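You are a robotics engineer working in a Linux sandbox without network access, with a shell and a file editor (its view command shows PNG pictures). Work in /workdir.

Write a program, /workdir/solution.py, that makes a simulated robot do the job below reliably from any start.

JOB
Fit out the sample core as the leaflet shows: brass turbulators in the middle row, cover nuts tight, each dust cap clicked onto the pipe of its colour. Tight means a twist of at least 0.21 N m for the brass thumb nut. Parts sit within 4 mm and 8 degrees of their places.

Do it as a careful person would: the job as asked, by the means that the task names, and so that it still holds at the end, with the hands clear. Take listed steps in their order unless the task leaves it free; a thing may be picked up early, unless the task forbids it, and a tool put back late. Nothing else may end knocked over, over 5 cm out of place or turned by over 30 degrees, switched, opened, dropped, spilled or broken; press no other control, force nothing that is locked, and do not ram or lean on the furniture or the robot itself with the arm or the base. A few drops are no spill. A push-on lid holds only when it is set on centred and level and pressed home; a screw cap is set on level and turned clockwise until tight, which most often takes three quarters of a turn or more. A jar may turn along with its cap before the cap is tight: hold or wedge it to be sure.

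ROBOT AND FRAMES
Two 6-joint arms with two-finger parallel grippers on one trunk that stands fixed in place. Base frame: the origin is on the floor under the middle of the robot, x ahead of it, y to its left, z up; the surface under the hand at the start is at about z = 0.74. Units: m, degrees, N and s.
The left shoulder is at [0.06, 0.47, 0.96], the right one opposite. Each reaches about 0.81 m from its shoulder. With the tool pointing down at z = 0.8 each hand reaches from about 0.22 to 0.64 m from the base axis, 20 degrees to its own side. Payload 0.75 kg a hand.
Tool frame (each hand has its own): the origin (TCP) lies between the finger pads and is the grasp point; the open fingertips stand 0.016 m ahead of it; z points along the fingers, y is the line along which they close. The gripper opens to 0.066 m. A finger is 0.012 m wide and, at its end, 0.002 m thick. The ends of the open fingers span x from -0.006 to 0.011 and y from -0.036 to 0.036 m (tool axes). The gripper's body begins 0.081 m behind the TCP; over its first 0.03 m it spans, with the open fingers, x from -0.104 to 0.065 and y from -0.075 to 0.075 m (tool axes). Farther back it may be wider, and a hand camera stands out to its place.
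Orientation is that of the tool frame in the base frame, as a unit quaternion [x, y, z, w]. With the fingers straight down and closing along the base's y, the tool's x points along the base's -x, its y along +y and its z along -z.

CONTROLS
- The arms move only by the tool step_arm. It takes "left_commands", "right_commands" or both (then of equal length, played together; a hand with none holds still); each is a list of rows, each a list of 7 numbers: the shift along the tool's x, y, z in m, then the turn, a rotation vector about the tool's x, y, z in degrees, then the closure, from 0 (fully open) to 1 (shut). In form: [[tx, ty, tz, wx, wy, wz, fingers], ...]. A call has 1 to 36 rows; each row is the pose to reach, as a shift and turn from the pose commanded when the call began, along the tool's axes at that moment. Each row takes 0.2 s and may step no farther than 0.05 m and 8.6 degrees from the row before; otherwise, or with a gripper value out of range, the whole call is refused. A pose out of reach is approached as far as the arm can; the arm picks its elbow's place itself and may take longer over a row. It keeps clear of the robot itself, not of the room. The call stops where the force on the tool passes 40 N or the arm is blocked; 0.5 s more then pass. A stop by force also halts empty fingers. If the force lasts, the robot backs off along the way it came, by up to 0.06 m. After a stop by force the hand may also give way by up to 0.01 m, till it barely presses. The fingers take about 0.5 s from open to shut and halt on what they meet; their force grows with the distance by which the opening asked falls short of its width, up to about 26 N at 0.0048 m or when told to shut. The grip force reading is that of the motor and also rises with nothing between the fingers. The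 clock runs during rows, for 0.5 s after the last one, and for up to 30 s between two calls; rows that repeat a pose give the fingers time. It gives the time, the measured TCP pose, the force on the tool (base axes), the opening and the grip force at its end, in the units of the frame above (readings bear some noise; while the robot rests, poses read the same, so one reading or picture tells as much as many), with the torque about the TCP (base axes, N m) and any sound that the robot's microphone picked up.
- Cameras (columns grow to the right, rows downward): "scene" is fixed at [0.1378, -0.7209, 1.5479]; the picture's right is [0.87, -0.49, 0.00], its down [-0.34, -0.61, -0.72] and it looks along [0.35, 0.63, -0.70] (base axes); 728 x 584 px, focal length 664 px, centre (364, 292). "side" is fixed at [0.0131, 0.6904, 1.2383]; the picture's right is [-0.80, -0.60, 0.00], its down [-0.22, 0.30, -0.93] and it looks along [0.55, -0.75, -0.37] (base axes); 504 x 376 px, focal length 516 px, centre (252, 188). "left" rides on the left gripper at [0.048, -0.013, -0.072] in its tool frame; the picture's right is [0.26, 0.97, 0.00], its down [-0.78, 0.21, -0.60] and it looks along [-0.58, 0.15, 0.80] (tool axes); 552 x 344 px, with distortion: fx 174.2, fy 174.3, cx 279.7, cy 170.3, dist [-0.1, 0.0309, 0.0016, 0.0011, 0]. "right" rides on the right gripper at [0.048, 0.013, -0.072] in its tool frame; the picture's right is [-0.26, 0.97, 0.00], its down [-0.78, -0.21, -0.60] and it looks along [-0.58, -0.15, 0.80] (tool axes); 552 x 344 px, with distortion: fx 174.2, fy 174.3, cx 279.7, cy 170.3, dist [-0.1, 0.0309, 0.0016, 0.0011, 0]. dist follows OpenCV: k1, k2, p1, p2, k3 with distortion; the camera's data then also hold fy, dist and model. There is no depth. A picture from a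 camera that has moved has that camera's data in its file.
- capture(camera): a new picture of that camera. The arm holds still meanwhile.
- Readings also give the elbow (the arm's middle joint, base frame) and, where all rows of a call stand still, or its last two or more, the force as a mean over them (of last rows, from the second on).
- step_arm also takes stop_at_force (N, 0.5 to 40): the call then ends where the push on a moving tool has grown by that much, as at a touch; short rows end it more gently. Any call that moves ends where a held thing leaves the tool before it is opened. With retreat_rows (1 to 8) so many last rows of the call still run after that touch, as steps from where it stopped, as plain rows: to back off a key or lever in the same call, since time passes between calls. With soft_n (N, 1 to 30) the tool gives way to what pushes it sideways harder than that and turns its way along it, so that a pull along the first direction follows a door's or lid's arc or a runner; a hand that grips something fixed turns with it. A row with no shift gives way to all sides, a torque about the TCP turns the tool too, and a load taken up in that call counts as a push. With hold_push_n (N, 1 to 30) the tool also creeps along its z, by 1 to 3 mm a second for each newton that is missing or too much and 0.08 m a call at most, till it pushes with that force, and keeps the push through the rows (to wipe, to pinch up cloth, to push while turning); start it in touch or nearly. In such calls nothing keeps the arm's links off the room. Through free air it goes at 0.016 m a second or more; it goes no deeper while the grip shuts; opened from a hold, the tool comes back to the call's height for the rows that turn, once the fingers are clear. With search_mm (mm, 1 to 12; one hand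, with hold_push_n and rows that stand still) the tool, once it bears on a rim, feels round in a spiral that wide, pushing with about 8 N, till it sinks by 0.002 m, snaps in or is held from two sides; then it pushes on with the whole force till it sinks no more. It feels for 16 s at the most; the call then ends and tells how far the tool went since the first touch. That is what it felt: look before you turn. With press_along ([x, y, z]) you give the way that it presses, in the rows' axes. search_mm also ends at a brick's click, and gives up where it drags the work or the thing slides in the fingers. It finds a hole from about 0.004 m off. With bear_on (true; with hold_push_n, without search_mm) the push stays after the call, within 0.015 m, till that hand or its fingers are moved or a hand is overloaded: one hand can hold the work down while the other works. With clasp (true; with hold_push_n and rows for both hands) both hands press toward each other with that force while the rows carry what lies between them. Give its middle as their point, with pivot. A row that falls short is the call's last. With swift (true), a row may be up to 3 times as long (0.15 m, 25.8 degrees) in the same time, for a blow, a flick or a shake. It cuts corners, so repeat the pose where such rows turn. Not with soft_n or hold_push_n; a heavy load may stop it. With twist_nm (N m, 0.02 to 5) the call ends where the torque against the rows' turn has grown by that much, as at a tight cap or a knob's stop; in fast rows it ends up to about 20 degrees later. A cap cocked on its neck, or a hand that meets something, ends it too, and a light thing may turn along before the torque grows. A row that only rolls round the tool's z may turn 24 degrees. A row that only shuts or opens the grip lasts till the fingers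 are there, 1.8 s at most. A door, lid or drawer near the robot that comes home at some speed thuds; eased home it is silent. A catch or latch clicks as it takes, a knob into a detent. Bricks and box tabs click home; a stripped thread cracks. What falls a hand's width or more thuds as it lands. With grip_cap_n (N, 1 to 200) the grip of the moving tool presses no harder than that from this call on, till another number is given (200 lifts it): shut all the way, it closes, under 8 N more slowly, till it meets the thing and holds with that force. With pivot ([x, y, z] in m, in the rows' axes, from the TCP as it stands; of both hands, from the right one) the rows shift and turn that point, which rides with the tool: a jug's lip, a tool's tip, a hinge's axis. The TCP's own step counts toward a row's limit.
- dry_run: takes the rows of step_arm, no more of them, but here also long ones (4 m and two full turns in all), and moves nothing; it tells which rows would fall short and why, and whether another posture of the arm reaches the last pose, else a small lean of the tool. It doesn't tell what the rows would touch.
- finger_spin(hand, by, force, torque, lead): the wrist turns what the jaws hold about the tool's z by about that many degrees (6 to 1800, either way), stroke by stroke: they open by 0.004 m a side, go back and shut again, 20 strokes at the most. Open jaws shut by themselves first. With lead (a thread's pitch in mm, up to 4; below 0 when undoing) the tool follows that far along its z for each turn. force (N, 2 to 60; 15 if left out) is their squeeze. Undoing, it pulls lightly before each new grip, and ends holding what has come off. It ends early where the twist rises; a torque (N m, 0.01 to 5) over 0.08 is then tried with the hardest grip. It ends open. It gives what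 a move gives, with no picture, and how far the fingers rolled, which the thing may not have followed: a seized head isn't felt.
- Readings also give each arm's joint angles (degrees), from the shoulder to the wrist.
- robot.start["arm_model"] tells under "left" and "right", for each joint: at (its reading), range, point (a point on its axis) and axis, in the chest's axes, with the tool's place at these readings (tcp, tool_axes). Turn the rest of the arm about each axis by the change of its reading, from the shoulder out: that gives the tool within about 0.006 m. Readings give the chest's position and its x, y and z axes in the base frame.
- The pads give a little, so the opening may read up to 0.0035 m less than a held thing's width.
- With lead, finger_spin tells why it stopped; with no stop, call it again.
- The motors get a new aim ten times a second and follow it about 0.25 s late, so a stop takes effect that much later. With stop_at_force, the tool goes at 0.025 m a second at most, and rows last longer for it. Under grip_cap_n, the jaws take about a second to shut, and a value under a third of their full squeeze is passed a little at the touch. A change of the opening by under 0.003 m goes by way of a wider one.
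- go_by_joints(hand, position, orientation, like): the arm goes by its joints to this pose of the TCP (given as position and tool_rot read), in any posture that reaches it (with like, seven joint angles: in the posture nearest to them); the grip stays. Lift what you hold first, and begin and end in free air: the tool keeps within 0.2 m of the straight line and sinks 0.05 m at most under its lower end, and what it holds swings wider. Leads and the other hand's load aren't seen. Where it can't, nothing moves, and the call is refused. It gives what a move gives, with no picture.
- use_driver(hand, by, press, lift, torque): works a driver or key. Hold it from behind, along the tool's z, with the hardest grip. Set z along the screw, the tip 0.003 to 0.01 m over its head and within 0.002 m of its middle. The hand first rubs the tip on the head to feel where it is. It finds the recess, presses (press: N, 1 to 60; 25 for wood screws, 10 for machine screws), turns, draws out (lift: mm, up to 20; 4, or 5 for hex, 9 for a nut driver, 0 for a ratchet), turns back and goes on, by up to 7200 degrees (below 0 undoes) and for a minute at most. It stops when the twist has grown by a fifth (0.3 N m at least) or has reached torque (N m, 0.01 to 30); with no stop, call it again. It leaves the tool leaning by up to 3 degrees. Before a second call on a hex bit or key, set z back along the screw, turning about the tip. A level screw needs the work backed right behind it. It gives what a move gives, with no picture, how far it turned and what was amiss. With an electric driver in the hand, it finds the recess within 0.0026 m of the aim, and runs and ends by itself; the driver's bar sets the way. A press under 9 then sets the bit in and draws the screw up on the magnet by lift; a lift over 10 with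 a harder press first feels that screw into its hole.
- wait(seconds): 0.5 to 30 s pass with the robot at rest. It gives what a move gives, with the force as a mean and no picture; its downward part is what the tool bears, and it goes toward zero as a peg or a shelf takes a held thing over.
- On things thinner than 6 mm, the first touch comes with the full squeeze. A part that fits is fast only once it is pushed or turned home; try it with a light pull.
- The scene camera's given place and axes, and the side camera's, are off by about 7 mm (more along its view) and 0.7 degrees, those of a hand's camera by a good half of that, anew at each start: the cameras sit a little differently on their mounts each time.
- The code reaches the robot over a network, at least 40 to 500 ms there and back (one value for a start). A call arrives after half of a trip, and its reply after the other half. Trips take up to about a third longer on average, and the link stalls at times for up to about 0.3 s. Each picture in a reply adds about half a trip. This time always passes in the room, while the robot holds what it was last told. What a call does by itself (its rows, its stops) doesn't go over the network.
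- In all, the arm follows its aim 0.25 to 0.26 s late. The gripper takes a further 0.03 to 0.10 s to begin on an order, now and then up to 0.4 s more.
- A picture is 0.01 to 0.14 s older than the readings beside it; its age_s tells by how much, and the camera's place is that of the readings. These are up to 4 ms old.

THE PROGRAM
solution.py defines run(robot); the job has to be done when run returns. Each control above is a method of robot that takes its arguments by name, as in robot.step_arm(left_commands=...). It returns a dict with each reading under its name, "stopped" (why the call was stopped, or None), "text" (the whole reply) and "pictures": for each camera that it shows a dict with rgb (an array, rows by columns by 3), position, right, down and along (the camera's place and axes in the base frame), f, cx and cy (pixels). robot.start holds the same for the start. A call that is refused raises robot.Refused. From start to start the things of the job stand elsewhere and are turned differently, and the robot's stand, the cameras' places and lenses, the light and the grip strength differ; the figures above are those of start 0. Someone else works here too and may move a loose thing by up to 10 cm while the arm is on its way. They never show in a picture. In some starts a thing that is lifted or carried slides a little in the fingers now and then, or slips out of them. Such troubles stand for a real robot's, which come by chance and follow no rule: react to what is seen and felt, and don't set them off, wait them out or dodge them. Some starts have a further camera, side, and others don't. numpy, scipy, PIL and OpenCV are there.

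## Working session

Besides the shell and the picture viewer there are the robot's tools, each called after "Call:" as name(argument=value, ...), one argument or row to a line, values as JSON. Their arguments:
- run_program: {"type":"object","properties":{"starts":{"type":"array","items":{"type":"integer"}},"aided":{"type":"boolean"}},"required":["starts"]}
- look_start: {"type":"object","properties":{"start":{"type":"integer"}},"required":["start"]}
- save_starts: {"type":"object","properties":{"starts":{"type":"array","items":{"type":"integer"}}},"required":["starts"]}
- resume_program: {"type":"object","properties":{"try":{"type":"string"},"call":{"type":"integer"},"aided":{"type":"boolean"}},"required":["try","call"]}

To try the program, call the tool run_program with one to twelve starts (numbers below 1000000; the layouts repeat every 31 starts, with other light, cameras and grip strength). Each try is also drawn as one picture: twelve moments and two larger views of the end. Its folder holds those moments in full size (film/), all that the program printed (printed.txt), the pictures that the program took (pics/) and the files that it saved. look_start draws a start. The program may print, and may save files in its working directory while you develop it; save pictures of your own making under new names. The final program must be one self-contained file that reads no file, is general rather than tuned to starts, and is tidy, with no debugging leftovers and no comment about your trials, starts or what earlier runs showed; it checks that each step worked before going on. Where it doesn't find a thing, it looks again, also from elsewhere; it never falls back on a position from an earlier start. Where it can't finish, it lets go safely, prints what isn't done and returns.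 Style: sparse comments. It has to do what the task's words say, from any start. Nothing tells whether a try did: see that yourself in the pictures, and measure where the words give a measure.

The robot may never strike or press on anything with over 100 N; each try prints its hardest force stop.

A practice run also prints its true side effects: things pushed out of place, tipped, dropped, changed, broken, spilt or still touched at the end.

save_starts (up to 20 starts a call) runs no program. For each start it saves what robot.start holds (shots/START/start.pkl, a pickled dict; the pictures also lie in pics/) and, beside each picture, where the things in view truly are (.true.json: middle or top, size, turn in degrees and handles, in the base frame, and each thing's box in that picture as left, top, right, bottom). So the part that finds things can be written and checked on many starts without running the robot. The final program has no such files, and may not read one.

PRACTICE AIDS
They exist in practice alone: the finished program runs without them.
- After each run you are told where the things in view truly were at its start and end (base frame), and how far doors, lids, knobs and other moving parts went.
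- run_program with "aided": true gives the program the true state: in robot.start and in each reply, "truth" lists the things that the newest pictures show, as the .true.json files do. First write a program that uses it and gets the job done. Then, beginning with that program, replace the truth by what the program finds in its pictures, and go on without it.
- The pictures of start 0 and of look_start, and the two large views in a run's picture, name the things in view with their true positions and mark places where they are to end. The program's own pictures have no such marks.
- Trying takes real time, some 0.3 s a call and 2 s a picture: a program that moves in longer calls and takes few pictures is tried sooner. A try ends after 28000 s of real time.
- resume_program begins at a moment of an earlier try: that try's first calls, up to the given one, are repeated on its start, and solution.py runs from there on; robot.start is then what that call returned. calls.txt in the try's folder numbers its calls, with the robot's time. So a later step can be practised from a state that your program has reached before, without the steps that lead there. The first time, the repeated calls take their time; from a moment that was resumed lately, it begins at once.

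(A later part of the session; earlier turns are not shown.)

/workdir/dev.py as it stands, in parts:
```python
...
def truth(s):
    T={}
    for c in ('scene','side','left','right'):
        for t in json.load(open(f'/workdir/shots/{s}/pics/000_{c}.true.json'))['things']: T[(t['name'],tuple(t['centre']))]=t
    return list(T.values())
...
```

```bash
cd /workdir; cat src/b_view.py src/c_parts.py
```

```text
# ---------------------------------------------------------------- pictures and edge fitting

LIGHT, WARM, GREEN, RED, BLUE, YELLOW, ANY = range(7)
HUES = np.array([[0.3, 0.4, 0.3], [1.0, -0.6, -0.4], [-1.0, 1.0, 0.0], [1.0, -1.0, 0.0],
                 [-0.5, -0.5, 1.0], [0.7, 0.3, -1.0], [0, 0, 0]], np.float32)


def logs(light):
    return np.log(light + 0.006) / 2.2


def fallen(step, hue, fall):
    """How much of the expected fall in hue a step in colour shows."""
    size = np.linalg.norm(step @ HUES[:3].T * np.float32([1, 2, 2]), axis=-1) if np.any(hue == ANY) else 0
    return np.where(hue == ANY, size, np.sum(step * HUES[hue], -1)) / fall


class View:
    """One picture, with its lens and its camera's place: as read, and as best known."""

    def __init__(self, pic):
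        self.rgb = np.ascontiguousarray(pic["rgb"])
        self.read = frame(pic["position"], squared_up(np.transpose([pic["right"], pic["down"], pic["along"]])))
        self.pose = self.read
        self.f = np.array([pic["f"], pic.get("fy", pic["f"])], float)
        self.c = np.array([pic["cx"], pic["cy"]], float) - 0.5
        self.dist = np.array(pic.get("dist", np.zeros(5)), float)
        self.size = np.array(self.rgb.shape[1::-1])
        self.hidden = np.zeros(self.rgb.shape[:2], np.uint8)
        self.light = (self.rgb.astype(np.float32) / 255) ** 2.2
        self.softened = logs(cv2.GaussianBlur(self.light, (0, 0), 0.6))

    def project(self, P):
        z = np.maximum(P[..., 2], 1e-3)
        x, y = np.clip(P[..., 0] / z, -3, 3), np.clip(P[..., 1] / z, -3, 3)
        k1, k2, p1, p2, k3 = self.dist
        r = x * x + y * y
        g = 1 + r * (k1 + r * (k2 + r * k3))
        bent = np.stack([x * g + 2 * p1 * x * y + p2 * (r + 2 * x * x),
                         y * g + p1 * (r + 2 * y * y) + 2 * p2 * x * y], -1)
        return bent * self.f + self.c

    def rays(self, uv):
        K = np.array([[self.f[0], 0, self.c[0]], [0, self.f[1], self.c[1]], [0, 0, 1]])
        uv = np.asarray(uv, float)
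        n = cv2.undistortPointsIter(uv.reshape(-1, 1, 2), K, self.dist, None, None, (3, 40, 1e-8))
        return np.concatenate([n.reshape(uv.shape), np.ones(uv.shape[:-1] + (1,))], -1)

    def sees(self, uv, margin=3):
        inside = np.all((uv > margin) & (uv < self.size - 1 - margin), -1)
        i = np.clip(np.rint(uv).astype(int), 0, self.size - 1)
        return inside & (self.hidden[i[..., 1], i[..., 0]] == 0)

    def hide(self, P, margin=1):
        """Marks as hidden what lies behind the hull of these points (camera frame)."""
        uv = np.clip(self.project(P[P[:, 2] > 2 * MM]), -2000, 2000)
        if len(uv) > 2:
            hull = cv2.convexHull(np.rint(uv * 8).astype(np.int32))
            cv2.fillConvexPoly(self.hidden, hull, 1, shift=3)
            cv2.polylines(self.hidden, [hull], True, 1, 2 * margin + 1, shift=3)

    def sample(self, uv, picture=None):
        m = uv.reshape(len(uv), -1, 2).astype(np.float32)
        got = cv2.remap(self.light if picture is None else picture, m, None, cv2.INTER_LINEAR,
                        borderMode=cv2.BORDER_REPLICATE)
        return got.reshape(uv.shape[:-1] + (3,))

    def plan_view(self, T, half, step):
        """The plane z = 0 of T (in the camera's frame) seen square on; rows run along its x."""
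        xs, ys = (np.arange(-h, h + step / 2, step) for h in half)
        grid = np.stack(np.broadcast_arrays(xs[:, None], ys[None, :], 0.0), -1)
        uv = self.project(put(T, grid))
        return self.sample(uv), self.sees(uv, 1), grid


class Edges:
    """Points on a model's outlines, each with its tangent, its outward side and the hue that falls there."""

    def __init__(self):
        self.parts = []

    def add(self, P, tangent, out, hue, fall, tag=0):
        n = len(P)
        if n:
            self.parts.append(np.column_stack([P, np.broadcast_to(tangent, (n, 3)), np.broadcast_to(out, (n, 3)),
                                               np.full(n, hue), np.full(n, fall), np.full(n, tag)]))

    def line(self, a, b, out, hue, fall, step=5 * MM, tag=0):
        a, b = np.asarray(a, float), np.asarray(b, float)
        n = max(2, int(norm(b - a) / step))
        self.add(a + (np.arange(n)[:, None] + 0.5) / n * (b - a), unit(b - a), out, hue, fall, tag)

    def circle(self, centre, radius, hue, fall, n=20, facing=None, tag=0):
        a = (np.arange(n) + 0.5) * 2 * np.pi / n
        out = np.column_stack([np.cos(a), np.sin(a), np.zeros(n)])
        if facing is not None:
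            out = out[out @ unit(facing * (X + Y)) > 0.15]
        self.add(np.asarray(centre) + radius * out, np.cross(Z, out), out, hue, fall, tag)

    def flanks(self, eye, foot, height, radius, hue, fall, step=2 * MM, tag=0):
        """The two sides of an upright cylinder as seen from the eye."""
        to_eye = (eye - foot) * (X + Y)
        if norm(to_eye) > 1.5 * radius:
            for sign in (-1, 1):
                out = rot(Z * sign * np.arccos(radius / norm(to_eye))) @ unit(to_eye)
                self.line(foot + radius * out, foot + radius * out + height * Z, out, hue, fall, step, tag)

    def drum(self, eye, foot, height, radius, hue, fall, n=36, tag=0):
        """The whole outline of an upright cylinder seen from above."""
        foot = np.asarray(foot, float)
        if norm((eye - foot)[:2]) < radius:
            return self.circle(foot + height * Z, radius, hue, fall, n, tag=tag)
        self.circle(foot + height * Z, radius, hue, fall, n, foot - eye, tag)
        self.circle(foot, radius, hue, fall, n, eye - foot, tag)
        self.flanks(eye, foot, height, radius, hue, fall, tag=tag)

    def slab(self, eye, half, low, high, hue, fall, step=5 * MM, window=False, tag=0):
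        """The outline of a flat box, or of a window in one, seen from above."""
        for out, along, d, w in ((X, Y, *half), (-X, Y, *half), (Y, X, *half[::-1]), (-Y, X, *half[::-1])):
            near = (eye @ out > d) != window
            mid = d * out + (low if near else high) * Z
            ends = (w - 2 * MM) * along
            self.line(mid - ends, mid + ends, -out if window else out, hue, fall, step, tag)

    def done(self):
        e = np.vstack(self.parts)
        self.P, self.tangent, self.out = e[:, :3], e[:, 3:6], e[:, 6:9]
        self.hue, self.fall, self.tag = e[:, 9].astype(int), e[:, 10], e[:, 11].astype(int)
        return self


class Fit:
    """A model's pose in the camera's frame, and how much of its outline was found."""

    def __init__(self, T, found, shown, tag, rms, cov):
        self.T, self.found, self.shown, self.tag, self.rms, self.cov = T, found, shown, tag, rms, cov
        self.count = int(found.sum())
        self.share = self.count / max(int(shown.sum()), 1)


def edges_of(model, T):
    return model(inv(T)[:3, 3]).done()


def find_edges(view, T, e, reach):
    """Looks across each model edge for the nearest fitting step in its hue."""
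    P = put(T, e.P)
    uv = view.project(P)
    along = unit(view.project(P + 1e-4 * e.tangent @ T[:3, :3].T) - uv)
    across = np.column_stack([-along[:, 1], along[:, 0]])
    across *= np.sign(np.sum(across * (view.project(P + 1e-4 * e.out @ T[:3, :3].T) - uv), 1))[:, None]
    shown = view.sees(uv) & view.sees(uv + 1.5 * across) & view.sees(uv - 1.5 * across) & (P[:, 2] > 0.01)
    s = np.arange(-np.ceil(reach) - 4, np.ceil(reach) + 4.1, 0.5)
    line = uv[:, None] + s[:, None] * across[:, None]
    light = sum(view.sample(line + k * along[:, None]) for k in (-0.8, 0, 0.8)) / 3
    c = logs(light)
    drop = np.zeros(c.shape[:2])
    drop[:, 3:-3] = fallen((c[:, :-6] + c[:, 1:-5] + c[:, 2:-4] - c[:, 4:-2] - c[:, 5:-1] - c[:, 6:]) / 3,
                           e.hue[:, None], e.fall[:, None])
    peak = (drop >= np.roll(drop, 1, 1)) & (drop > np.roll(drop, -1, 1)) & (drop > 0.2) & (np.abs(s) < reach + 1)
    merit = np.minimum(drop, 1.0) * np.exp(-0.5 * (s / (0.8 * reach)) ** 2) * peak
    k, rows = merit.argmax(1), np.arange(len(P))
    offset = s[k]
    for _ in range(2):  # the edge lies where the light is halfway between that of its two sides
        mid = np.rint((offset - s[0]) / 0.5).astype(int)
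        near = light[rows[:, None], np.clip(mid[:, None] + np.arange(-5, 6), 0, len(s) - 1)]
        a, b = near[:, :2].mean(1), near[:, -2:].mean(1)
        w = np.where(e.hue[:, None] == ANY, unit(logs(a) - logs(b)), HUES[e.hue]) / ((a + b) / 2 + 0.006)
        span = np.sum((a - b) * w, 1)
        part = np.einsum("nsc,nc->ns", near[:, 2:-2] - b[:, None], w) / np.where(abs(span) > 1e-3, span, 1)[:, None]
        offset = np.clip(s[0] + 0.5 * (mid + np.clip(part, 0, 1).sum(1) - 3.5), s[k] - 1.5, s[k] + 1.5)
    found = shown & (merit[rows, k] > 0) & view.sees(uv + offset[:, None] * across)
    return uv + offset[:, None] * across, across, np.minimum(drop[rows, k], 1.0) * found, shown


def refine(view, model, T, sigma, reaches=(5, 3, 2, 1.5), prior=None):
    """Gauss-Newton fit of a model's pose to the edges in a picture; sigma is how well the prior is known."""
    prior = T if prior is None else prior
    sigma = np.maximum(sigma, 1e-7)
    for reach in reaches:
        e = edges_of(model, T)
        target, across, strength, shown = find_edges(view, T, e, reach)
        for scale in (0.5 * reach, 0.3 * reach, 0.25 * reach):
            uv = view.project(put(T, e.P))
            miss = np.sum((target - uv) * across, 1)
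            J = np.column_stack([np.sum((view.project(put(T @ twist(d), e.P)) - uv) * across, 1) / 1e-6
                                 for d in np.eye(6) * 1e-6])
            w = strength / (1 + (miss / scale) ** 2) ** 2 / (0.5 + 0.5 * scale) ** 2
            H = J.T @ (J * w[:, None]) + np.diag(sigma ** -2.0)
            T = T @ twist(np.linalg.solve(H, J.T @ (w * miss) + untwist(inv(T) @ prior) / sigma ** 2))
    miss = np.sum((target - view.project(put(T, e.P))) * across, 1)
    found = (strength > 0.25) & (np.abs(miss) < 0.9)
    rms = float(np.sqrt(np.mean(miss[found] ** 2))) if found.any() else 9.0
    return Fit(T, found, shown, e.tag, rms, np.linalg.inv(H))


def contrast(view, e, T, moves, gap, pick=slice(None)):
    """How well each of a model's edge points lies on an edge of the picture, for many moves of a pose."""
    P = np.stack([e.P[pick] - gap * e.out[pick], e.P[pick] + gap * e.out[pick]]).reshape(-1, 3)
    R = T[:3, :3] @ Rotation.from_rotvec(moves[:, 3:]).as_matrix()
    Q = P.astype(np.float32) @ R.transpose(0, 2, 1).astype(np.float32) + put(T, moves[:, :3])[:, None]
    uv = view.project(Q).reshape(len(moves), 2, -1, 2)
    value = view.sample(uv, view.softened)
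    gain = fallen(value[:, 0] - value[:, 1], e.hue[pick], e.fall[pick])
    gain = np.where(e.hue[pick] == ANY, np.tanh(gain), np.clip(gain, -0.5, 1))
    return np.where(view.sees(uv, 1).all(1), gain, 0.25)


def search(view, model, T, draw, gap=2.5 * MM, count=700, rounds=5):
    """Coarse search: poses drawn about T are bred toward the best contrast across the model's edges."""
    rng = np.random.default_rng(0)
    e = edges_of(model, T)
    uv = view.project(put(T, e.P))
    pick = np.flatnonzero(np.all((uv > -40) & (uv < view.size + 40), 1))
    if len(pick) < 8:
        return T
    pick = rng.permutation(pick)[:140]
    z = rng.normal(size=(3 * count, draw.shape[1]))
    z[0] = 0
    for k in range(rounds):
        score = contrast(view, e, T, z @ draw.T, gap, pick).sum(1) - 0.5 * np.sum(z * z, 1)
        best = z[np.argsort(-score)[:max(3, 24 >> k)]]
        z = best[rng.integers(len(best), size=count)] + rng.normal(size=(count, z.shape[1])) * 0.3 * 0.62 ** k
        z[:len(best)] = best
    return T @ twist(draw @ best[0])


def match(view, model, T, sigma, gap, count=300):
    """The best pose near T for a model whose edges may have any hue, and how clear its outline is there."""
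    T = search(view, model, T, np.diag(sigma), gap, count)
    return T, float(contrast(view, edges_of(model, T), T, np.zeros((1, 6)), gap).mean())


def spread(T, sigma, swing):
    """Columns that span where a thing may appear: its own doubt, and the camera's swinging about the hand."""
    R, p = T[:3, :3], T[:3, 3] - 0.09 * Z
    return np.column_stack([np.diag(sigma)] + [swing * np.r_[R.T @ np.cross(a, p), R.T @ a] for a in np.eye(3)])


def appears(view, model, T, share=0.5):
    """Where a level thing that is expected at T appears to lie from the arm's present posture."""
    T = inv(view.pose) @ T
    T = search(view, model, T, spread(T, sigmas(2.5 * MM, DEG) * (1, 1, 1, 0.1, 0.1, 1), 0.3 * DEG), 1.5 * MM, 400)
    fit = refine(view, model, T, sigmas(4 * MM, 0.5 * DEG), (3, 2, 1.5))
    return view.pose @ fit.T if fit.count > 60 and fit.share > share else None


def scan(view, model, centre, half, yaws, gap=4 * MM, step=2.5 * MM, keep=4):
    """Slides a flat model over a level patch of the room and gives its likeliest places."""
    pad = int(0.14 / step)
    light, seen, grid = view.plan_view(inv(view.pose) @ frame(centre), np.add(half, pad * step), step)
    hues = logs(cv2.GaussianBlur(light, (0, 0), 0.8)) @ HUES.T
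    hues[~seen] = np.nan
    hues = np.ascontiguousarray(hues.transpose(2, 0, 1))
    rows, cols = np.subtract(seen.shape, 2 * pad)
    best, turn = np.full((rows, cols), -1e9), np.zeros((rows, cols))
    for yaw in yaws:
        e = edges_of(model, flat(-Z, yaw))
        pick = np.flatnonzero(np.abs(e.P[:, 2]) < 5 * MM)
        score = np.zeros((rows, cols), np.float32)
        for n in pick[::1 + len(pick) // 110]:
            (a, b), (c, d) = (pad + np.rint(put(flat(0, yaw), e.P[n] + g * e.out[n])[:2] / step).astype(int)
                              for g in (-gap, gap))
            gain = (hues[e.hue[n], a:a + rows, b:b + cols] - hues[e.hue[n], c:c + rows, d:d + cols]) / e.fall[n]
            score += np.nan_to_num(np.clip(gain, -0.5, 1), nan=0.1)
        turn[score > best] = yaw
        best = np.maximum(best, score)
    places = []
    for _ in range(keep):
        i, j = np.unravel_index(best.argmax(), best.shape)
        places.append(flat(centre + grid[i + pad, j + pad], turn[i, j]))
        best[max(i - 5, 0):i + 6, max(j - 5, 0):j + 6] = -1e9
    return places


def tone(view, P):
    uv = view.project(put(inv(view.pose), P))
    seen = view.sees(uv, 1)
    return np.median(logs(view.sample(uv[seen][None]))[0] @ HUES.T, 0) if seen.mean() > 0.4 else None


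def spots(view, hue, centre, half, keep=8):
    """Where a level patch of the room shows small spots of a hue."""
    light, seen, grid = view.plan_view(inv(view.pose) @ frame(centre), half, 2 * MM)
    value = logs(light) @ HUES[hue]
    value = np.where(seen, value - np.median(value[seen] if seen.any() else 0), 0).astype(np.float32)
    score = cv2.GaussianBlur(value, (0, 0), 3) - cv2.GaussianBlur(value, (0, 0), 9)
    peaks = np.argwhere((score == cv2.dilate(score, np.ones((9, 9)))) & (score > 0.08))
    return [centre + grid[i, j] for i, j in sorted(peaks, key=lambda peak: -score[tuple(peak)])[:keep]]


# ---------------------------------------------------------------- the parts' shapes

TABLE = 0.74
SHEET = TABLE + 0.072
HALF_SHEET = (0.062, 0.100)
BACK_ROW = [np.array([0.032, 0.038 * k, 0]) for k in (-1.5, -0.5, 0.5, 1.5)]
MIDDLE_ROW = [np.array([0.0, 0.038 * k, 0]) for k in (-1, 0, 1)]
FRONT_ROW = [hole * (-1, 1, 1) for hole in BACK_ROW]
TUBES = BACK_ROW + MIDDLE_ROW + FRONT_ROW
TUBE_RADIUS = 10.4 * MM


def core_model(eye):
    e = Edges()
    for n, hole in enumerate(TUBES):
        e.circle(hole, TUBE_RADIUS, LIGHT, -0.6, 20, tag=n)
    e.slab(eye, HALF_SHEET, -3 * MM, 0, WARM, 0.2, tag=-1)
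    return e


SLOTS = [np.array([0.046 * i, 0.040 * j, 0]) for i in (-1.5, -0.5, 0.5, 1.5) for j in (-1, 0, 1)]
HALF_RACK = (0.092, 0.070)
HALF_TAB, TAB, BLADE = 14 * MM, 14 * MM, 66 * MM
STUDS = [0.085 * Y, -0.085 * Y]
STUD = 36 * MM
PIPES, PIPE_RADIUS = [np.array([0, 0.135, 0.003]), np.array([0, -0.135, 0.003])], 8 * MM


def rack_model(eye):
    e = Edges()
    for n, slot in enumerate(SLOTS):
        e.circle(slot, 10.5 * MM, LIGHT, -0.4, 16, tag=n)
    for out, along, d, w in ((X, Y, *HALF_RACK), (-X, Y, *HALF_RACK), (Y, X, *HALF_RACK[::-1]), (-Y, X, *HALF_RACK[::-1])):
        if eye @ out < d:
            e.line(d * out - (w - 4 * MM) * along, d * out + (w - 4 * MM) * along, out, WARM, 0.25, tag=-1)
    return e


def blade_model(eye):
    """A turbulator's blade, half a turn of twist below the tab's foot."""
    e = Edges()
    u = np.linspace(0.22, 0.95, 36)
    turn = 185 * DEG * u * u * (3 - 2 * u)
    for side in (-1, 1):
        out = side * np.column_stack([np.cos(turn), np.sin(turn), 0 * u])
        P = out * np.interp(u, (0.82, 1), (9.1 * MM, 4 * MM))[:, None] + (1.5 * MM - BLADE * u[:, None]) * Z
        tangent, sight = unit(np.gradient(P, axis=0)), unit(P - eye)
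        e.add(P, tangent, unit(np.cross(tangent, sight)), ANY, 0.25)
    return e


def tab_model(eye):
    e = Edges()
    across = unit(np.cross(X, TAB * Z - eye))
    for side in (-1, 1):
        top = TAB * Z + side * 0.9 * MM * across
        e.line(top - 13 * MM * X, top + 13 * MM * X, side * across, ANY, 0.25, 1.5 * MM)
        end = side * HALF_TAB * X
        e.line(end + MM * Z, end + (TAB - MM) * Z, unit(np.cross(Z, end - eye)), ANY, 0.25, 1.5 * MM)
    return e


GASKET, HALF_WINDOW, STAND = 2 * MM, (0.050, 0.0737), 16 * MM
COVER, HALF_COVER = 25 * MM, (0.060, 0.100)
NOZZLE, NOZZLE_RADIUS = 24 * MM, 22 * MM
NUT, KNURL, NUT_RADIUS = 15 * MM, 10.5 * MM, 13.8 * MM
CAP, CAP_RADIUS = 17 * MM, 11.2 * MM


def gasket_model(eye):
    e = Edges()
    e.slab(eye, HALF_SHEET, -GASKET, 0, GREEN, 0.25, 4 * MM)
    e.slab(eye, HALF_WINDOW, -GASKET, 0, GREEN, 0.25, 4 * MM, window=True)
    for stud in STUDS:
        e.circle(stud - GASKET / 2 * Z, 4.2 * MM, GREEN, -0.25, 12, tag=1)
    return e


def cover_model(eye, hue=WARM):
    e = Edges()
    e.slab(eye, HALF_COVER, -COVER, 0, hue, 0.2, 4 * MM)
    for out, along, d, w in ((X, Y, *HALF_COVER), (Y, X, *HALF_COVER[::-1])):
        if abs(eye @ out) > d + 0.02:
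            out = out * np.sign(eye @ out)
            e.line(d * out - (w - 2 * MM) * along, d * out + (w - 2 * MM) * along, out, LIGHT, 0.2, 4 * MM, tag=2)
    corners = np.array([(i * HALF_COVER[0], j * HALF_COVER[1], 0) for i in (-1, 1) for j in (-1, 1)])
    sideways = unit(np.cross(Z, corners - eye)) @ eye
    for n, side in ((sideways.argmax(), 1), (sideways.argmin(), -1)) if norm(eye[:2]) > 0.12 else ():
        e.line(corners[n] - 2 * MM * Z, corners[n] - (COVER - 2 * MM) * Z, side * unit(np.cross(Z, corners[n] - eye)),
               hue, 0.2, 2 * MM, tag=3)
    for stud in STUDS:
        e.circle(stud, 4.9 * MM, LIGHT, -0.5, 14, tag=1)
    if eye[2] > NOZZLE + 0.02:
        e.circle(NOZZLE * Z, 19 * MM, LIGHT, -0.4, 30, tag=4)
    e.circle(0 * Z, NOZZLE_RADIUS, LIGHT, -0.2, 30, eye, tag=5)
    return e


def covered_model(eye):
    """The seated cover, and the pipe at its nearer end."""
    e = cover_model(eye, ANY)
    for pipe in PIPES:
        if eye @ unit(pipe * Y) > 0.09:
            e.circle(pipe - (GASKET + COVER) * Z, PIPE_RADIUS, ANY, 0.25, 40, tag=6)
    return e


class Round:
    """The shape and colour of a nut or a cap; its frame is in its top face."""

    def __init__(self, name, hue, height, radius):
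        self.name, self.hue, self.height, self.radius = name, hue, height, radius
        self.rims = np.array([radius * heading(a) - z * Z for a in np.arange(0, 360, 20) * DEG for z in (0, height)])

    def model(self, eye):
        e = Edges()
        wall = KNURL if self.hue == YELLOW else self.height
        e.drum(eye, -wall * Z, wall, self.radius, self.hue, 0.4)
        if self.hue == YELLOW:
            e.circle(0 * Z, 4.45 * MM, LIGHT, -0.4, 16, tag=1)
        return e

    def sight(self, view, p):
        """The middle of its top face, if it stands on the table near a point."""
        T = inv(view.pose) @ flat([*p[:2], TABLE + self.height])
        T = search(view, self.model, T, np.eye(6)[:, :2] * 2 * MM, 2 * MM, 60, 3)
        fit = refine(view, self.model, T, np.r_[3 * MM, 3 * MM, 0.2 * MM, 1e-3, 1e-3, 1e-3], (2.5, 1.5))
        T, ring = view.pose @ fit.T, np.array([heading(a) for a in np.arange(0, 360, 20) * DEG])
        own, around = tone(view, put(T, 0.62 * self.radius * ring)), tone(view, put(T, 0.026 * ring - 8 * MM * Z))
        middle = tone(view, put(T, 1.5 * MM * ring))
        if own is None or around is None or middle is None or fit.count < 28 or fit.share < 0.66:
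            return None
        red, blue, yellow = (own - around)[[RED, BLUE, YELLOW]]
        hue = RED if red > 0.6 else BLUE if blue > 0.42 else YELLOW if yellow > 0.18 and red > 0.08 else None
        hollow = self.hue != YELLOW or middle[LIGHT] < own[LIGHT] - 0.08
        return T[:3, 3] if hue == self.hue and hollow else None


THUMB_NUT = Round("thumb nut", YELLOW, NUT, NUT_RADIUS)
RED_CAP, BLUE_CAP = Round("red cap", RED, CAP, CAP_RADIUS), Round("blue cap", BLUE, CAP, CAP_RADIUS)


def finger_points(opening, side, points):
    """Points on a finger, given in mm as (x, outward from the pad, z), in the tool's frame."""
    return (np.array(points) * MM + opening / 2 * Y) * (1, side, 1)


def fingers_model(opening):
    def model(eye):
        e = Edges()
        for side in (-1, 1):
            for ends, out, step in (([(4.1, 0.15, 15.5), (-0.2, 0.05, 15.3)], Z - side * Y, 0.8 * MM),
                                    ([(-2.6, 0.3, 12.6), (-21.9, 5.7, -40.2)], -X - side * Y, 4 * MM),
                                    ([(8.55, 3.55, 12.3), (13.1, 12.9, -9.8)], X + side * Y + Z, 2 * MM)):
                e.line(*finger_points(opening, side, ends), out, LIGHT, -0.5, step)
        return e
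    return model


FINGER_HULLS = [[(-2, 0, 15.5), (6, 0, 15.5), (8, 3, 15), (-2, 3, 15), (15.5, 17.5, -20), (17, 3, -20),
                 (-26, 6, -50), (-27, 8, -58), (17, 3, -50)],
                [(15.5, 18, -22), (16, 4, -22), (18, 26, -33), (18, 5, -31), (22.5, 32, -43), (23, 6, -42),
                 (24, 33, -53), (20, 8, -68), (20, 33, -68), (-25, 8, -68), (-25, 33, -68)]]


def filled(points):
    """The points, and more along every line between two of them."""
    t = np.linspace(0, 1, 6)[:, None, None, None]
    return (points[:, None] * t + points[None] * (1 - t)).reshape(-1, 3)


@functools.cache
def hand_cloud(opening, sign):
    """Points on the hand's surface in the tool's frame, each with the room it is to be given."""
    def ring(z, x0, x1, y0, y1):
        return [(x, y, z) for x in (x0, (x0 + x1) / 2, x1) for y in np.linspace(y0, y1, 2 + int((y1 - y0) / 9))]

    zs = np.r_[15.4:-20:-3.0, -22:-80:-6.0]
    knots = (-80, -53, -43, -20, 12, 15.4)
    sections = zip(zs, *(np.interp(zs, knots, v) for v in ((-25, -26, -23, -15, -3, -2), (22, 24, 23, 17, 8.6, 6),
                                                           (0, 0, 0, 0, 0, 0), (33, 33, 32, 20, 4.5, 3))))
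    finger = [point for section in sections for point in ring(*section)]
    rest = (ring(-81, -24, 24, -75, 75) + ring(-105, -24, 24, -75, 75) + ring(-96, -104, -60, -25, 25)
            + ring(-130, -40, 40, -40, 40) + ring(-165, -40, 40, -40, 40)
            + [(x, y - 14 * sign, z) for depth, reach in ((-70, 58), (-82, 66), (-94, 62))
               for x, y, z in ring(depth, 32, reach, -13, 13)])
    P = np.vstack([finger_points(opening, side, finger) for side in (-1, 1)] + [np.array(rest) * MM])
    return P, np.interp(P[:, 2], (-0.07, 0.012), (11 * MM, 3.5 * MM))


def block(T, half, top, radius=0.0):
    """An obstacle that stands on the table: a box with rounded sides, up to a height above its frame."""
    return [T[0, 3], T[1, 3], yaw_of(T), half[0], half[1], radius, T[2, 3] + top]


def gaps(P, blocks, table=True):
    """How far each point is from the nearest obstacle, or from the table."""
    x, y, yaw, hx, hy, radius, top = np.array(blocks).T
    dx, dy = P[:, :1] - x, P[:, 1:2] - y
    u = np.abs(dx * np.cos(yaw) + dy * np.sin(yaw)) - hx
    v = np.abs(dy * np.cos(yaw) - dx * np.sin(yaw)) - hy
    side = np.hypot(np.maximum(u, 0), np.maximum(v, 0)) + np.minimum(np.maximum(u, v), 0) - radius
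    over = P[:, 2:] - top
    gap = np.hypot(np.maximum(side, 0), np.maximum(over, 0)) + np.minimum(np.maximum(side, over), 0)
    return np.minimum(gap.min(1), P[:, 2] - TABLE) if table else side.min(1)
```

```bash
cd /workdir; cat harness.py mk.sh lg.sh nl.sh x11.py x12.py x15.py; cat dev.py; ls; ls runs | tail -30
```

```text
# ---- development harness
import pickle as _pk, time as _tm, traceback as _tb
np.set_printoptions(precision=2, suppress=True, linewidth=220)
_F = open('log.txt', 'w'); _LOG = []; _MV = []; _N = [0]
def PR(*a): print('[%d]' % _N[0], *a, file=_F, flush=True)
class _Rb:
    def __init__(s, r): s.r = r; s.start = r.start; s.Refused = r.Refused; s.truth = r.start.get('truth')
    def __getattr__(s, k):
        f = getattr(s.r, k)
        def call(**kw):
            r = f(**kw); _N[0] += 1
            if r.get('truth'): s.truth = r['truth']
            if k != 'capture':
                ex = [l for l in r['text'].split('\n') if l and not l.startswith(('time_s', 'left_', 'right_', 'chest', 'left joints', 'right joints', 'truth', 'stops so far'))]
                if ex or r['stopped']: PR('   >>', k, r['stopped'], str(ex)[:500])
            return r
        return call
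_look = Arm.look
def _l(s, *a, **k):
    v = _look(s, *a, **k)
    _LOG.append(dict(n=_N[0], side=s.side, rgb=v.rgb, read=v.read, pose=v.pose, q=v.q, tool=s.tool, mount=s.mount, opening=s.opening, f=v.f, c=v.c, dist=v.dist, truth=getattr(s.robot, 'truth', None)))
    return v
Arm.look = _l
def _rec(s, q0, what, o=''):
    r = s.reply
    _MV.append(dict(n=_N[0], side=s.side, q0=q0, q=s.q, aim=s.aim, way=s.way.copy(), F=s.force, M=r[s.side + '_moment'], rows=what, op=s.opening, t=r['time_s']))
    PR('  mv', s.side[0], what, s.tool[:3, 3] * 1e3, 'q', np.round(s.q / DEG), 'lag', (s.aim - s.q) / DEG, 'F', s.force, 'M', r[s.side + '_moment'], 'op %.1f %.1f' % (s.opening * 1e3, r[s.side + '_gripper_force']), 't', r['time_s'], o or '')
_send, _swing = Arm.send, Arm.swing_to
def _s(s, aims, closure=None, **o):
    q0 = s.q; r = _send(s, aims, closure, **o); _rec(s, q0, len(aims), o); return r
def _sw(s, aim):
    q0 = s.q; r = _swing(s, aim); _rec(s, q0, 0); return r
Arm.send, Arm.swing_to = _s, _sw
_BENCH = []
_binit = Bench.__init__
def _bi(s, *a): _binit(s, *a); _BENCH.append(s)
Bench.__init__ = _bi
def _wrap(body):
    def run(robot):
        try: body(_Rb(robot))
        except Exception: PR(_tb.format_exc()); print(_tb.format_exc().strip().split("\n")[-1])
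        b = _BENCH[-1]
        for e in _LOG: e.pop('rgb')
        _pk.dump(dict(pics=_LOG, moves=_MV, core=b.core, arms={a.side: dict(offset=a.offset, mount=a.mount) for a in b.arms}), open('log.pkl', 'wb'))
    return run
#!/bin/bash
cd /workdir; cat src/[a-y]_*.py harness.py "$@" > solution.py; python -c "import ast;ast.parse(open('solution.py').read())"
#!/bin/bash
# lg.sh run from to : compact log
awk -v a=${2:-0} -v b=${3:-99999} '{n=substr($1,2)+0} (n>=a&&n<=b)||$1!~/^\[/' runs/$1/log.txt | sed -e 's/  */ /g' -e 's/ M \[[^]]*\]//' -e 's/\[ /[/g' | cut -c1-${4:-230}
#!/bin/bash
# nl.sh run [from to width]: notes without moves
awk -v a=${2:-0} -v b=${3:-99999} '{n=substr($1,2)+0} (n>=a&&n<=b)||$1!~/^\[/' runs/$1/log.txt | grep -v -e ' mv ' -e 'None \[.stops so far' | sed -e 's/  */ /g' -e 's/\[ /[/g' -e 's/ lag \[[^]]*\]//' -e 's/ M \[[^]]*, / Mz [/' -e 's/ F \[[^]]*\]//' -e 's/\(>> [a-z_]* .\{70\}\).*/\1/' | cut -c1-${4:-200}
_mv=Turbulators.move
def mv(s,arm,a,b,plan):
    H=s.slots+s.tubes;PR('MOVE',arm.side,H.index(a),H.index(b)-12,a.metal,'%.1f'%plan[0],np.array(plan[1:])/DEG,'skew %.0f'%(wrap(plan[2]-a.yaw,np.pi)/DEG));_mv(s,arm,a,b,plan)
Turbulators.move=mv
_ih=Turbulators.in_hand
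def ih(s,arm,held,d):
    h=_ih(s,arm,held,d);PR('INHAND',None if h is None else (put(inv(held)@h,-BLADE*Z)+BLADE*Z)*1e3,'%.2f'%_CL[-1],'op %.1f'%(arm.opening*1e3));_LOG[-1].update(held=held);return h
Turbulators.in_hand=ih
_CL=[];_match=match
def match(*a):
    r=_match(*a);_CL.append(r[1]);return r
_rt=Turbulators.read_tab
def rt(s,v,h,a):
    n=len(_CL);r=_rt(s,v,h,a);PR('TAB',s.tubes.index(h),r,'%.2f'%max(_CL[n:]),'off %.1f'%(wrap(h.yaw-s.along,np.pi)/DEG));return r
Turbulators.read_tab=rt
def body(robot):
    B=Bench(robot);L,R=B.arms
    B.calibrate(R);B.calibrate(L)
    PR('core',untwist(B.core)/sigmas(MM,DEG))
    T=Turbulators(B);PR('rack',untwist(B.rack)/sigmas(MM,DEG),[h.metal for h in T.slots])
    try: T.run()
    finally:
        B.busy.look();robot.capture(camera='scene')
    for d,sw,le in((.2,0,25),(.2,35,35)): B.regard(L,B.core[:3,3],d,sw*DEG,le*DEG)
    B.park(L)
run=_wrap(body)
def TR(rb,name='nut'):
    return [(np.round(np.array(t['centre'])*1e3).astype(int).tolist(),t['yaw'],t['tilt']) for t in (rb.truth or []) if name in t['name']]
_ih=Plate.in_hand
def ih(s):
    held=s.held;h=_ih(s);a=s.arm;_LOG[-1].update(held=h,name=s.name)
    W=inv(s.bench.core)@a.tool@h
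    PR('INHAND',s.name,untwist(inv(held)@h)/sigmas(MM,DEG),_FT[-1].count,'%.2f'%_FT[-1].share,'holes',(put(W,s.holes)-STUDS-(STUD-s.hollow)*Z).ravel()*1e3,'op %.1f'%(a.opening*1e3));return h
Plate.in_hand=ih
_FT=[];_refine=refine
def refine(*a,**k):
    f=_refine(*a,**k);_FT.append(f);return f
_pl=Plate.plan
def pl(s):
    g=_pl(s);PR('PLAN',s.name,untwist(s.T)/sigmas(MM,DEG),g[:3,3]*1e3,'lean %.0f az %.0f'%(np.degrees(np.arccos(-g[2,2])),np.degrees(np.arctan2(-g[0,1],g[1,1]))),'draw',s.drawn_in(s.T@g));return g
Plate.plan=pl
_appears=appears
def appears(v,m,T,*a):
    r=_appears(v,m,T,*a);PR('APPEARS',None if r is None else untwist(inv(T)@r)/sigmas(MM,DEG),_FT[-1].count,'%.2f'%_FT[-1].share);_LOG[-1].update(app=(getattr(m,'__name__',''),_FT[-1].T));return r
_fp=Fitting.pick
def fp(s,arm,p,lean,az):
    PR('PICK',s.kind.name,arm.side,p*1e3,'lean %.0f az %.0f'%(lean/DEG,az/DEG));_fp(s,arm,p,lean,az)
Fitting.pick=fp
_fh=Fitting.hover
def fh(s,p,az):
    h=s.held;v=_fh(s,p,az);_LOG[-1].update(held=s.held,name=s.kind.name);PR('HOVER',p*1e3,'az %.0f'%(az/DEG),untwist(inv(h)@s.held)/sigmas(MM,DEG),[(f.count,round(f.share,2)) for f in _FT[-2:]]);return v
Fitting.hover=fh
_fa=Fitting.approach
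def fa(s,az):
    _fa(s,az);s.note('docked')
Fitting.approach=fa
def fn(s,w):
    a=s.arm;r=a.reply
    if w=='gripped':return
    if a.robot.truth is not None and (not w.startswith('stroke') or s.turned>2000*DEG):a.look()
    if w.startswith('stroke') and s.turned<2000*DEG and 'True' not in w:return
    PR('NOTE',w,(put(a.tool@s.held,-s.kind.height*Z)-s.top)*1e3,'op %.1f'%(a.opening*1e3),'Fo',np.round(a.force),'M',r[a.side+'_moment'],'lag',(a.aim-a.q)[3:]/DEG,[t for t in TR(a.robot,s.kind.name.split()[-1]) if t[0][2]>790 and abs(t[0][1]-s.top[1]*1e3)<40])
Fitting.note=fn
def body(robot):
    B=Bench(robot);L,R=B.arms
    B.calibrate(R);B.calibrate(L);B.find_rack()
    PR('core',untwist(B.core)/sigmas(MM,DEG))
    PR(B.find_rounds([THUMB_NUT,THUMB_NUT,RED_CAP,BLUE_CAP]),[(k.name,p*1e3) for k,p in B.lying])
    for P in(Gasket,Cover): B.persist(P(B).fit)
    for s in STUDS[::-1]: B.persist(Nut(B,THUMB_NUT,s+STUD*Z).fit)
    for k,p in zip((RED_CAP,BLUE_CAP),PIPES):
        B.persist(Cap(B,k,p).fit);B.regard(B.busy,put(B.core,p),.16)
    B.park(B.busy)
run=_wrap(body)
import pickle,json,glob,os,sys,time
import numpy as np,cv2
from mont import mont
np.set_printoptions(precision=2,suppress=True,linewidth=220)
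for _f in sorted(glob.glob('/workdir/src/[a-y]_*.py')): exec(compile(open(_f).read(),_f,'exec'))
def start(s): return pickle.load(open(f'/workdir/shots/{s}/start.pkl','rb'))
def truth(s):
    T={}
    for c in ('scene','side','left','right'):
        for t in json.load(open(f'/workdir/shots/{s}/pics/000_{c}.true.json'))['things']: T[(t['name'],tuple(t['centre']))]=t
    return list(T.values())
def draw(view,items,k=2,gamma=.8,crop=None):
    im=(255*(view.rgb[...,::-1]/255.)**gamma).astype(np.uint8)
    im=cv2.resize(im,None,fx=k,fy=k,interpolation=cv2.INTER_CUBIC)
    for model,T in items:
        e=edges_of(model,T);t,a,st,sh=find_edges(view,T,e,1.5);uv=view.project(put(T,e.P));m=np.abs(np.sum((t-uv)*a,1))
        for u,s,h,d in zip(uv,st,sh,m):
            if np.abs(u).max()<2000: cv2.circle(im,tuple(int(x*16) for x in (u+.5)*k-.5),14,(0,255,0) if s>.25 and d<.9 else (0,0,255) if h else (255,128,0),-1,cv2.LINE_AA,4)
    return im if crop is None else im[int(crop[1]*k):int(crop[3]*k),int(crop[0]*k):int(crop[2]*k)]
def runviews(run):
    L=pickle.load(open(f'/workdir/runs/{run}/log.pkl','rb'))
    fs=[f for f in sorted(glob.glob(f'/workdir/runs/{run}/pics/*.png'),key=lambda f:int(os.path.basename(f).split('_')[0])) if not os.path.basename(f).startswith('000') and f.endswith(('left.png','right.png'))]
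    V=[]
    for f,p in zip(fs[-len(L['pics']):],L['pics']):
        r=p['read'];v=View(dict(rgb=cv2.imread(f)[...,::-1],position=r[:3,3],right=r[:3,0],down=r[:3,1],along=r[:3,2],f=p['f'][0],fy=p['f'][1],cx=p['c'][0]+.5,cy=p['c'][1]+.5,dist=p['dist']))
        v.pose=p['pose'];v.file=f
        for k in('n','side','q','tool','mount','opening','truth'): setattr(v,k,p[k])
        v.log=p
        for side in(-1,1):
            for hull in FINGER_HULLS: v.hide(put(inv(v.mount),filled(finger_points(v.opening,side,hull))))
        V.append(v)
    return L,V
def zoom(v,p,half=40,k=6,gamma=.8,items=()):
    u=v.project(put(inv(v.pose),p));h=np.broadcast_to(half,2);x=int(np.clip(u[0]-h[0],0,v.size[0]-2*h[0]));y=int(np.clip(u[1]-h[1],0,v.size[1]-2*h[1]))
    return draw(v,items,k,gamma,(x,y,x+2*h[0],y+2*h[1]))
def posed(run):
    L,V=runviews(run);s=start(int(run.split('start')[1])%31)
    for v in V:
        ch=Chain(s['arm_model'][v.side],np.round(s['chest position'],2));a=L['arms'][v.side]
        v.tool=ch.forward(v.q+a['offset'])[0];v.mount=a['mount'];v.pose=v.tool@v.mount
    return L,V
def measure(make,th,sig,items,reaches=(4,3,2,1.5,1.5),slack=(.3*MM,.06*DEG)):
    """items: (view, place of the model in the room); th shared"""
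    th=np.array(th,float);th0=th.copy();n=len(th);T0=[inv(v.pose)@P for v,P in items];Ts=list(T0);sig=np.maximum(np.broadcast_to(sig,n),1e-8)
    for reach in reaches:
        H=np.diag(sig**-2.);g=-(th-th0)/sig**2;loc=[];al=[]
        for (v,_),T,P0 in zip(items,Ts,T0):
            eye=inv(T)[:3,3];e=make(th)(eye).done();t,a,st,sh=find_edges(v,T,e,reach)
            f=lambda P,T:np.sum((v.project(put(T,P))-t)*a,1)
            r=f(e.P,T);Jt=[]
            for d in np.eye(n)*1e-7:
                P=make(th+d)(eye).done().P;Jt.append((f(P,T)-r)/1e-7 if len(P)==len(r) else r*0)
            Jt=np.column_stack(Jt);Jp=np.column_stack([(f(e.P,twist(d)@T)-r)/1e-6 for d in np.eye(6)*1e-6])
            w=st/(1+(r/(.4*reach))**2)**2/.4**2;W=sigmas(*slack)**-2
            A=Jp.T@(Jp*w[:,None])+np.diag(W);B=Jp.T@(Jt*w[:,None]);gp=-Jp.T@(w*r)-W*untwist(T@inv(P0));Ai=np.linalg.inv(A)
            H=H+Jt.T@(Jt*w[:,None])-B.T@Ai@B;g=g-Jt.T@(w*r)-B.T@Ai@gp;loc.append((Ai,B,gp));al+=list(np.abs(r[st>.25]))
        d=np.linalg.solve(H,g);th=th+d;Ts=[twist(Ai@(gp-B@d))@T for T,(Ai,B,gp) in zip(Ts,loc)]
    return th,Ts,(round(np.median(al),2),len(al)),np.sqrt(np.diag(np.linalg.inv(H)))
def plan(v,T,half,step=.25*MM,gamma=.8):
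    li,seen,g=v.plan_view(inv(v.pose)@T,half,step)
    return np.ascontiguousarray((255*np.clip(li,0,1)**(gamma/2.2)).astype(np.uint8)[::-1,::-1,::-1])
a1.py
arm0.py
blade.pkl
body.py
bundle.py
cam.py
corefits.pkl
cores.pkl
dev.py
harness.py
head.py
kin.py
kinfit.pkl
lg.sh
m1.py
m2.py
m3.py
m4.py
m5.py
mk.sh
mont.py
nl.sh
pics
runs
shots
solution.py
spots.pkl
src
start0
t1.py
t10.py
t11.py
t12.py
t13.py
t2.py
t20.py
t21.py
t22.py
t23.py
t24.py
t25.py
t26.py
t3.py
t30.py
t31.py
t32.py
t33.py
t34.py
t35.py
t36.py
t37.py
t38.py
t39.py
t4.py
t40.py
t41.py
t42.py
t43.py
t44.py
t45.py
t5.py
t50.py
t51.py
t52.py
t6.py
t7.py
t8.py
t9.py
v
x1.py
x10.py
x11.py
x12.py
x13.py
x14.py
x15.py
x16.py
x2.py
x3.py
x4.py
x5.py
x6.py
x7.py
x8.py
018_start8
019_start4
019_start8
020_start4
020_start8
021_start0
021_start4
022_start0
022_start6
023_start6
024_start6
025_start0
025_start6
026_start14
026_start25
026_start4
027_start13
027_start24
027_start25
028_start13
028_start24
028_start25
029_start25
030_start0
030_start24
030_start25
031_start24
031_start6
032_start25
032_start4
```

View /workdir/start0/pics/000_scene.png

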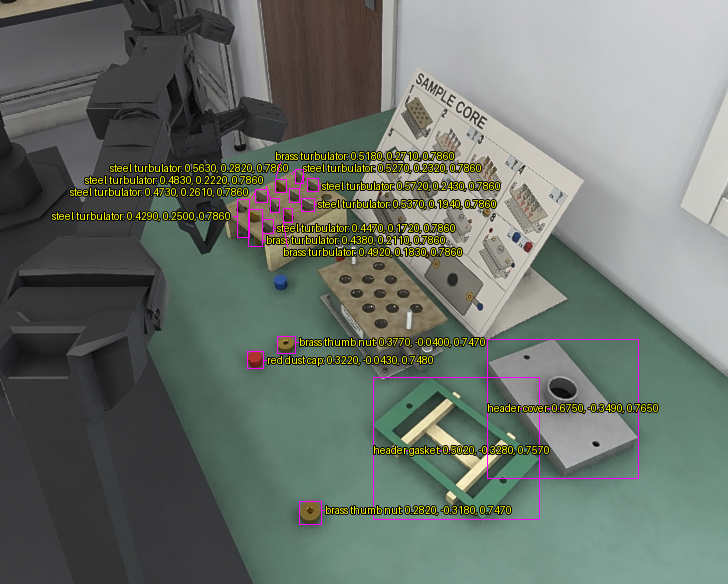

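```bash
cd /workdir; python -c "
from dev import *
for t in truth(0): print(t)
" | cut -c1-330; ls shots | head -40; cat mont.py
```

```text
{'name': 'steel turbulator', 'centre': [0.429, 0.25, 0.786], 'size': [0.028, 0.018, 0.08], 'yaw': -86.0, 'tilt': 0, 'foot_top_z': [0.746, 0.826], 'box': [445, 91, 492, 105]}
{'name': 'steel turbulator', 'centre': [0.447, 0.172, 0.786], 'size': [0.028, 0.018, 0.08], 'yaw': -77.0, 'tilt': 0, 'foot_top_z': [0.746, 0.826], 'box': [410, 110, 442, 128]}
{'name': 'steel turbulator', 'centre': [0.473, 0.261, 0.786], 'size': [0.028, 0.018, 0.08], 'yaw': -68.0, 'tilt': 0, 'foot_top_z': [0.746, 0.826], 'box': [466, 114, 489, 127]}
{'name': 'steel turbulator', 'centre': [0.483, 0.222, 0.786], 'size': [0.028, 0.018, 0.08], 'yaw': -86.0, 'tilt': 0, 'foot_top_z': [0.746, 0.826], 'box': [431, 117, 465, 135]}
{'name': 'steel turbulator', 'centre': [0.527, 0.232, 0.786], 'size': [0.028, 0.018, 0.08], 'yaw': -77.0, 'tilt': 0, 'foot_top_z': [0.746, 0.826], 'box': [434, 134, 465, 146]}
{'name': 'steel turbulator', 'centre': [0.537, 0.194, 0.786], 'size': [0.028, 0.018, 0.08], 'yaw': -68.0, 'tilt': 0, 'foot_top_z': [0.746, 0.826]}
{'name': 'steel turbulator', 'centre': [0.563, 0.282, 0.786], 'size': [0.028, 0.018, 0.08], 'yaw': -86.0, 'tilt': 0, 'foot_top_z': [0.746, 0.826]}
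{'name': 'steel turbulator', 'centre': [0.572, 0.243, 0.786], 'size': [0.028, 0.018, 0.08], 'yaw': -77.0, 'tilt': 0, 'foot_top_z': [0.746, 0.826]}
{'name': 'brass turbulator', 'centre': [0.438, 0.211, 0.786], 'size': [0.028, 0.018, 0.08], 'yaw': -68.0, 'tilt': 0, 'foot_top_z': [0.746, 0.826], 'box': [427, 100, 465, 119]}
{'name': 'brass turbulator', 'centre': [0.492, 0.183, 0.786], 'size': [0.028, 0.018, 0.08], 'yaw': -86.0, 'tilt': 0, 'foot_top_z': [0.746, 0.826], 'box': [427, 133, 444, 141]}
{'name': 'brass turbulator', 'centre': [0.518, 0.271, 0.786], 'size': [0.028, 0.018, 0.08], 'yaw': -77.0, 'tilt': 0, 'foot_top_z': [0.746, 0.826], 'box': [452, 124, 488, 143]}
{'name': 'header gasket', 'centre': [0.502, -0.328, 0.757], 'size': [0.2, 0.124, 0.002], 'yaw': -75.0, 'tilt': 0, 'foot_top_z': [0.756, 0.758], 'box': [222, 156, 273, 211]}
{'name': 'header cover', 'centre': [0.675, -0.349, 0.765], 'size': [0.2, 0.12, 0.05], 'yaw': -96.0, 'tilt': 0, 'foot_top_z': [0.74, 0.79], 'box': [221, 202, 285, 237]}
{'name': 'brass thumb nut', 'centre': [0.377, -0.04, 0.747], 'size': [0.028, 0.028, 0.015], 'yaw': -120.0, 'tilt': 0, 'foot_top_z': [0.74, 0.755], 'box': [312, 107, 326, 120]}
{'name': 'brass thumb nut', 'centre': [0.282, -0.318, 0.747], 'size': [0.028, 0.028, 0.015], 'yaw': -72.0, 'tilt': 0, 'foot_top_z': [0.74, 0.755], 'box': [188, 112, 202, 125]}
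{'name': 'red dust cap', 'centre': [0.322, -0.043, 0.748], 'size': [0.023, 0.023, 0.017], 'yaw': -20.0, 'tilt': 0, 'foot_top_z': [0.74, 0.757], 'box': [306, 84, 317, 97]}
0
1
10
11
12
13
14
15
16
17
18
19
2
20
21
22
23
24
25
26
27
28
29
3
30
4
5
6
7
8
9
import sys,cv2,numpy as np
def mont(files,out='v/a.png',cols=3,k=1.0,crop=None):
    ims=[]
    for f in files:
        im=cv2.imread(f) if isinstance(f,str) else f
        if crop: im=im[crop[1]:crop[3],crop[0]:crop[2]]
        im=cv2.resize(im,None,fx=k,fy=k,interpolation=cv2.INTER_CUBIC if k>1 else cv2.INTER_AREA)
        if isinstance(f,str): cv2.putText(im,f.split('/')[-1][:-4],(4,16),0,.55,(0,255,255),1)
        ims.append(im)
    H=max(i.shape[0] for i in ims);W=max(i.shape[1] for i in ims)
    ims=[cv2.copyMakeBorder(i,0,H-i.shape[0]+2,0,W-i.shape[1]+2,cv2.BORDER_CONSTANT) for i in ims]
    while len(ims)%cols: ims.append(np.zeros_like(ims[0]))
    cv2.imwrite(out,np.vstack([np.hstack(ims[i:i+cols]) for i in range(0,len(ims),cols)]))
if __name__=='__main__':
    import argparse
    a=argparse.ArgumentParser();a.add_argument('f',nargs='+');a.add_argument('-o',default='v/a.png');a.add_argument('-c',type=int,default=3);a.add_argument('-k',type=float,default=1);a.add_argument('-r',type=int,nargs=4)
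    a=a.parse_args();mont(a.f,a.o,a.c,a.k,a.r)
```

```bash
cd /workdir; nproc; for r in 018_start0 018_start8 019_start4 028_start24 030_start0 031_start24 031_start6 032_start25 032_start4; do echo $r $(stat -c %y runs/$r/log.txt | cut -c12-19) $(ls -l --time-style=+%T runs/$r/pics | sed -n '2p;$p' | awk '{print $6}') $(tail -1 runs/$r/calls.txt | cut -c1-80); done; ls -l --time-style=+%T solution.py runs/032_start4 | head -20; ./nl.sh 019_start4 0 9999 200 | head -60
```

```text
2
018_start0 17:19:29 00:00:00 00:00:00 303 470.2 s step_arm
018_start8 17:19:40 00:00:00 00:00:00 295 479.9 s capture
019_start4 17:30:44 00:00:00 00:00:00 74 118.3 s capture
028_start24 19:17:53 00:00:00 00:00:00 460 1013.4 s step_arm
030_start0 19:47:22 00:00:00 00:00:00 329 667.6 s step_arm
031_start24 20:21:41 00:00:00 00:00:00 453 918.5 s step_arm
031_start6 20:24:08 00:00:00 00:00:00 478 1020.4 s step_arm
032_start25 21:04:28 00:00:00 00:00:00 251 443.4 s capture
032_start4 21:29:30 00:00:00 00:00:00 629 1346.8 s step_arm
-rw-r--r-- 1 agent agent 92152 20:52:11 solution.py

runs/032_start4:
total 2032
-rw-r--r-- 1 agent agent   13144 00:00:00 calls.txt
drwxr-xr-x 2 agent agent    4096 21:30:41 film
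-rw-r--r-- 1 agent agent 1278380 00:00:00 film.png
-rw-r--r-- 1 agent agent  559035 21:29:30 log.pkl
-rw-r--r-- 1 agent agent  105917 21:29:30 log.txt
drwxr-xr-x 2 agent agent   12288 21:29:26 pics
-rw-r--r-- 1 agent agent       0 20:53:39 printed.txt
-rw-r--r-- 1 agent agent   92152 20:53:39 solution.py
[44] core [634.71 23.48 813.1 0. 0. -0.47]
[48] rack [539.78 216.46 811.65 0. 0. 17.34] ['steel', 'brass', 'steel', 'brass', 'steel', 'steel', 'steel', 'steel', 'brass', None, 'steel', 'steel']
[48] MOVE left 2 1 steel 11.7 [58. -70.41 -37.52] skew 2
[57] INHAND [0.45 -0.24 -0.27] 0.86 op 1.0
[74] Traceback (most recent call last):
 File "solution.py", line 1190, in run
 try: body(_Rb(robot))
 ~~~~^^^^^^^^^^^^
 File "solution.py", line 1216, in body
 try: T.run()
 ~~~~~^^
 File "solution.py", line 1148, in run
 self.fill(row, metal)
 ~~~~~~~~~^^^^^^^^^^^^
 File "solution.py", line 1144, in fill
 self.square(route[-1][0], tube)
 ~~~~~~~~~~~^^^^^^^^^^^^^^^^^^^^
 File "solution.py", line 1103, in square
 self.nudge(arm, hole, off)
 ~~~~~~~~~~^^^^^^^^^^^^^^^^
 File "solution.py", line 1090, in nudge
 miss = arm.miss(end, PINCH)
 ^^^^^^^^
AttributeError: 'Arm' object has no attribute 'miss'
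```

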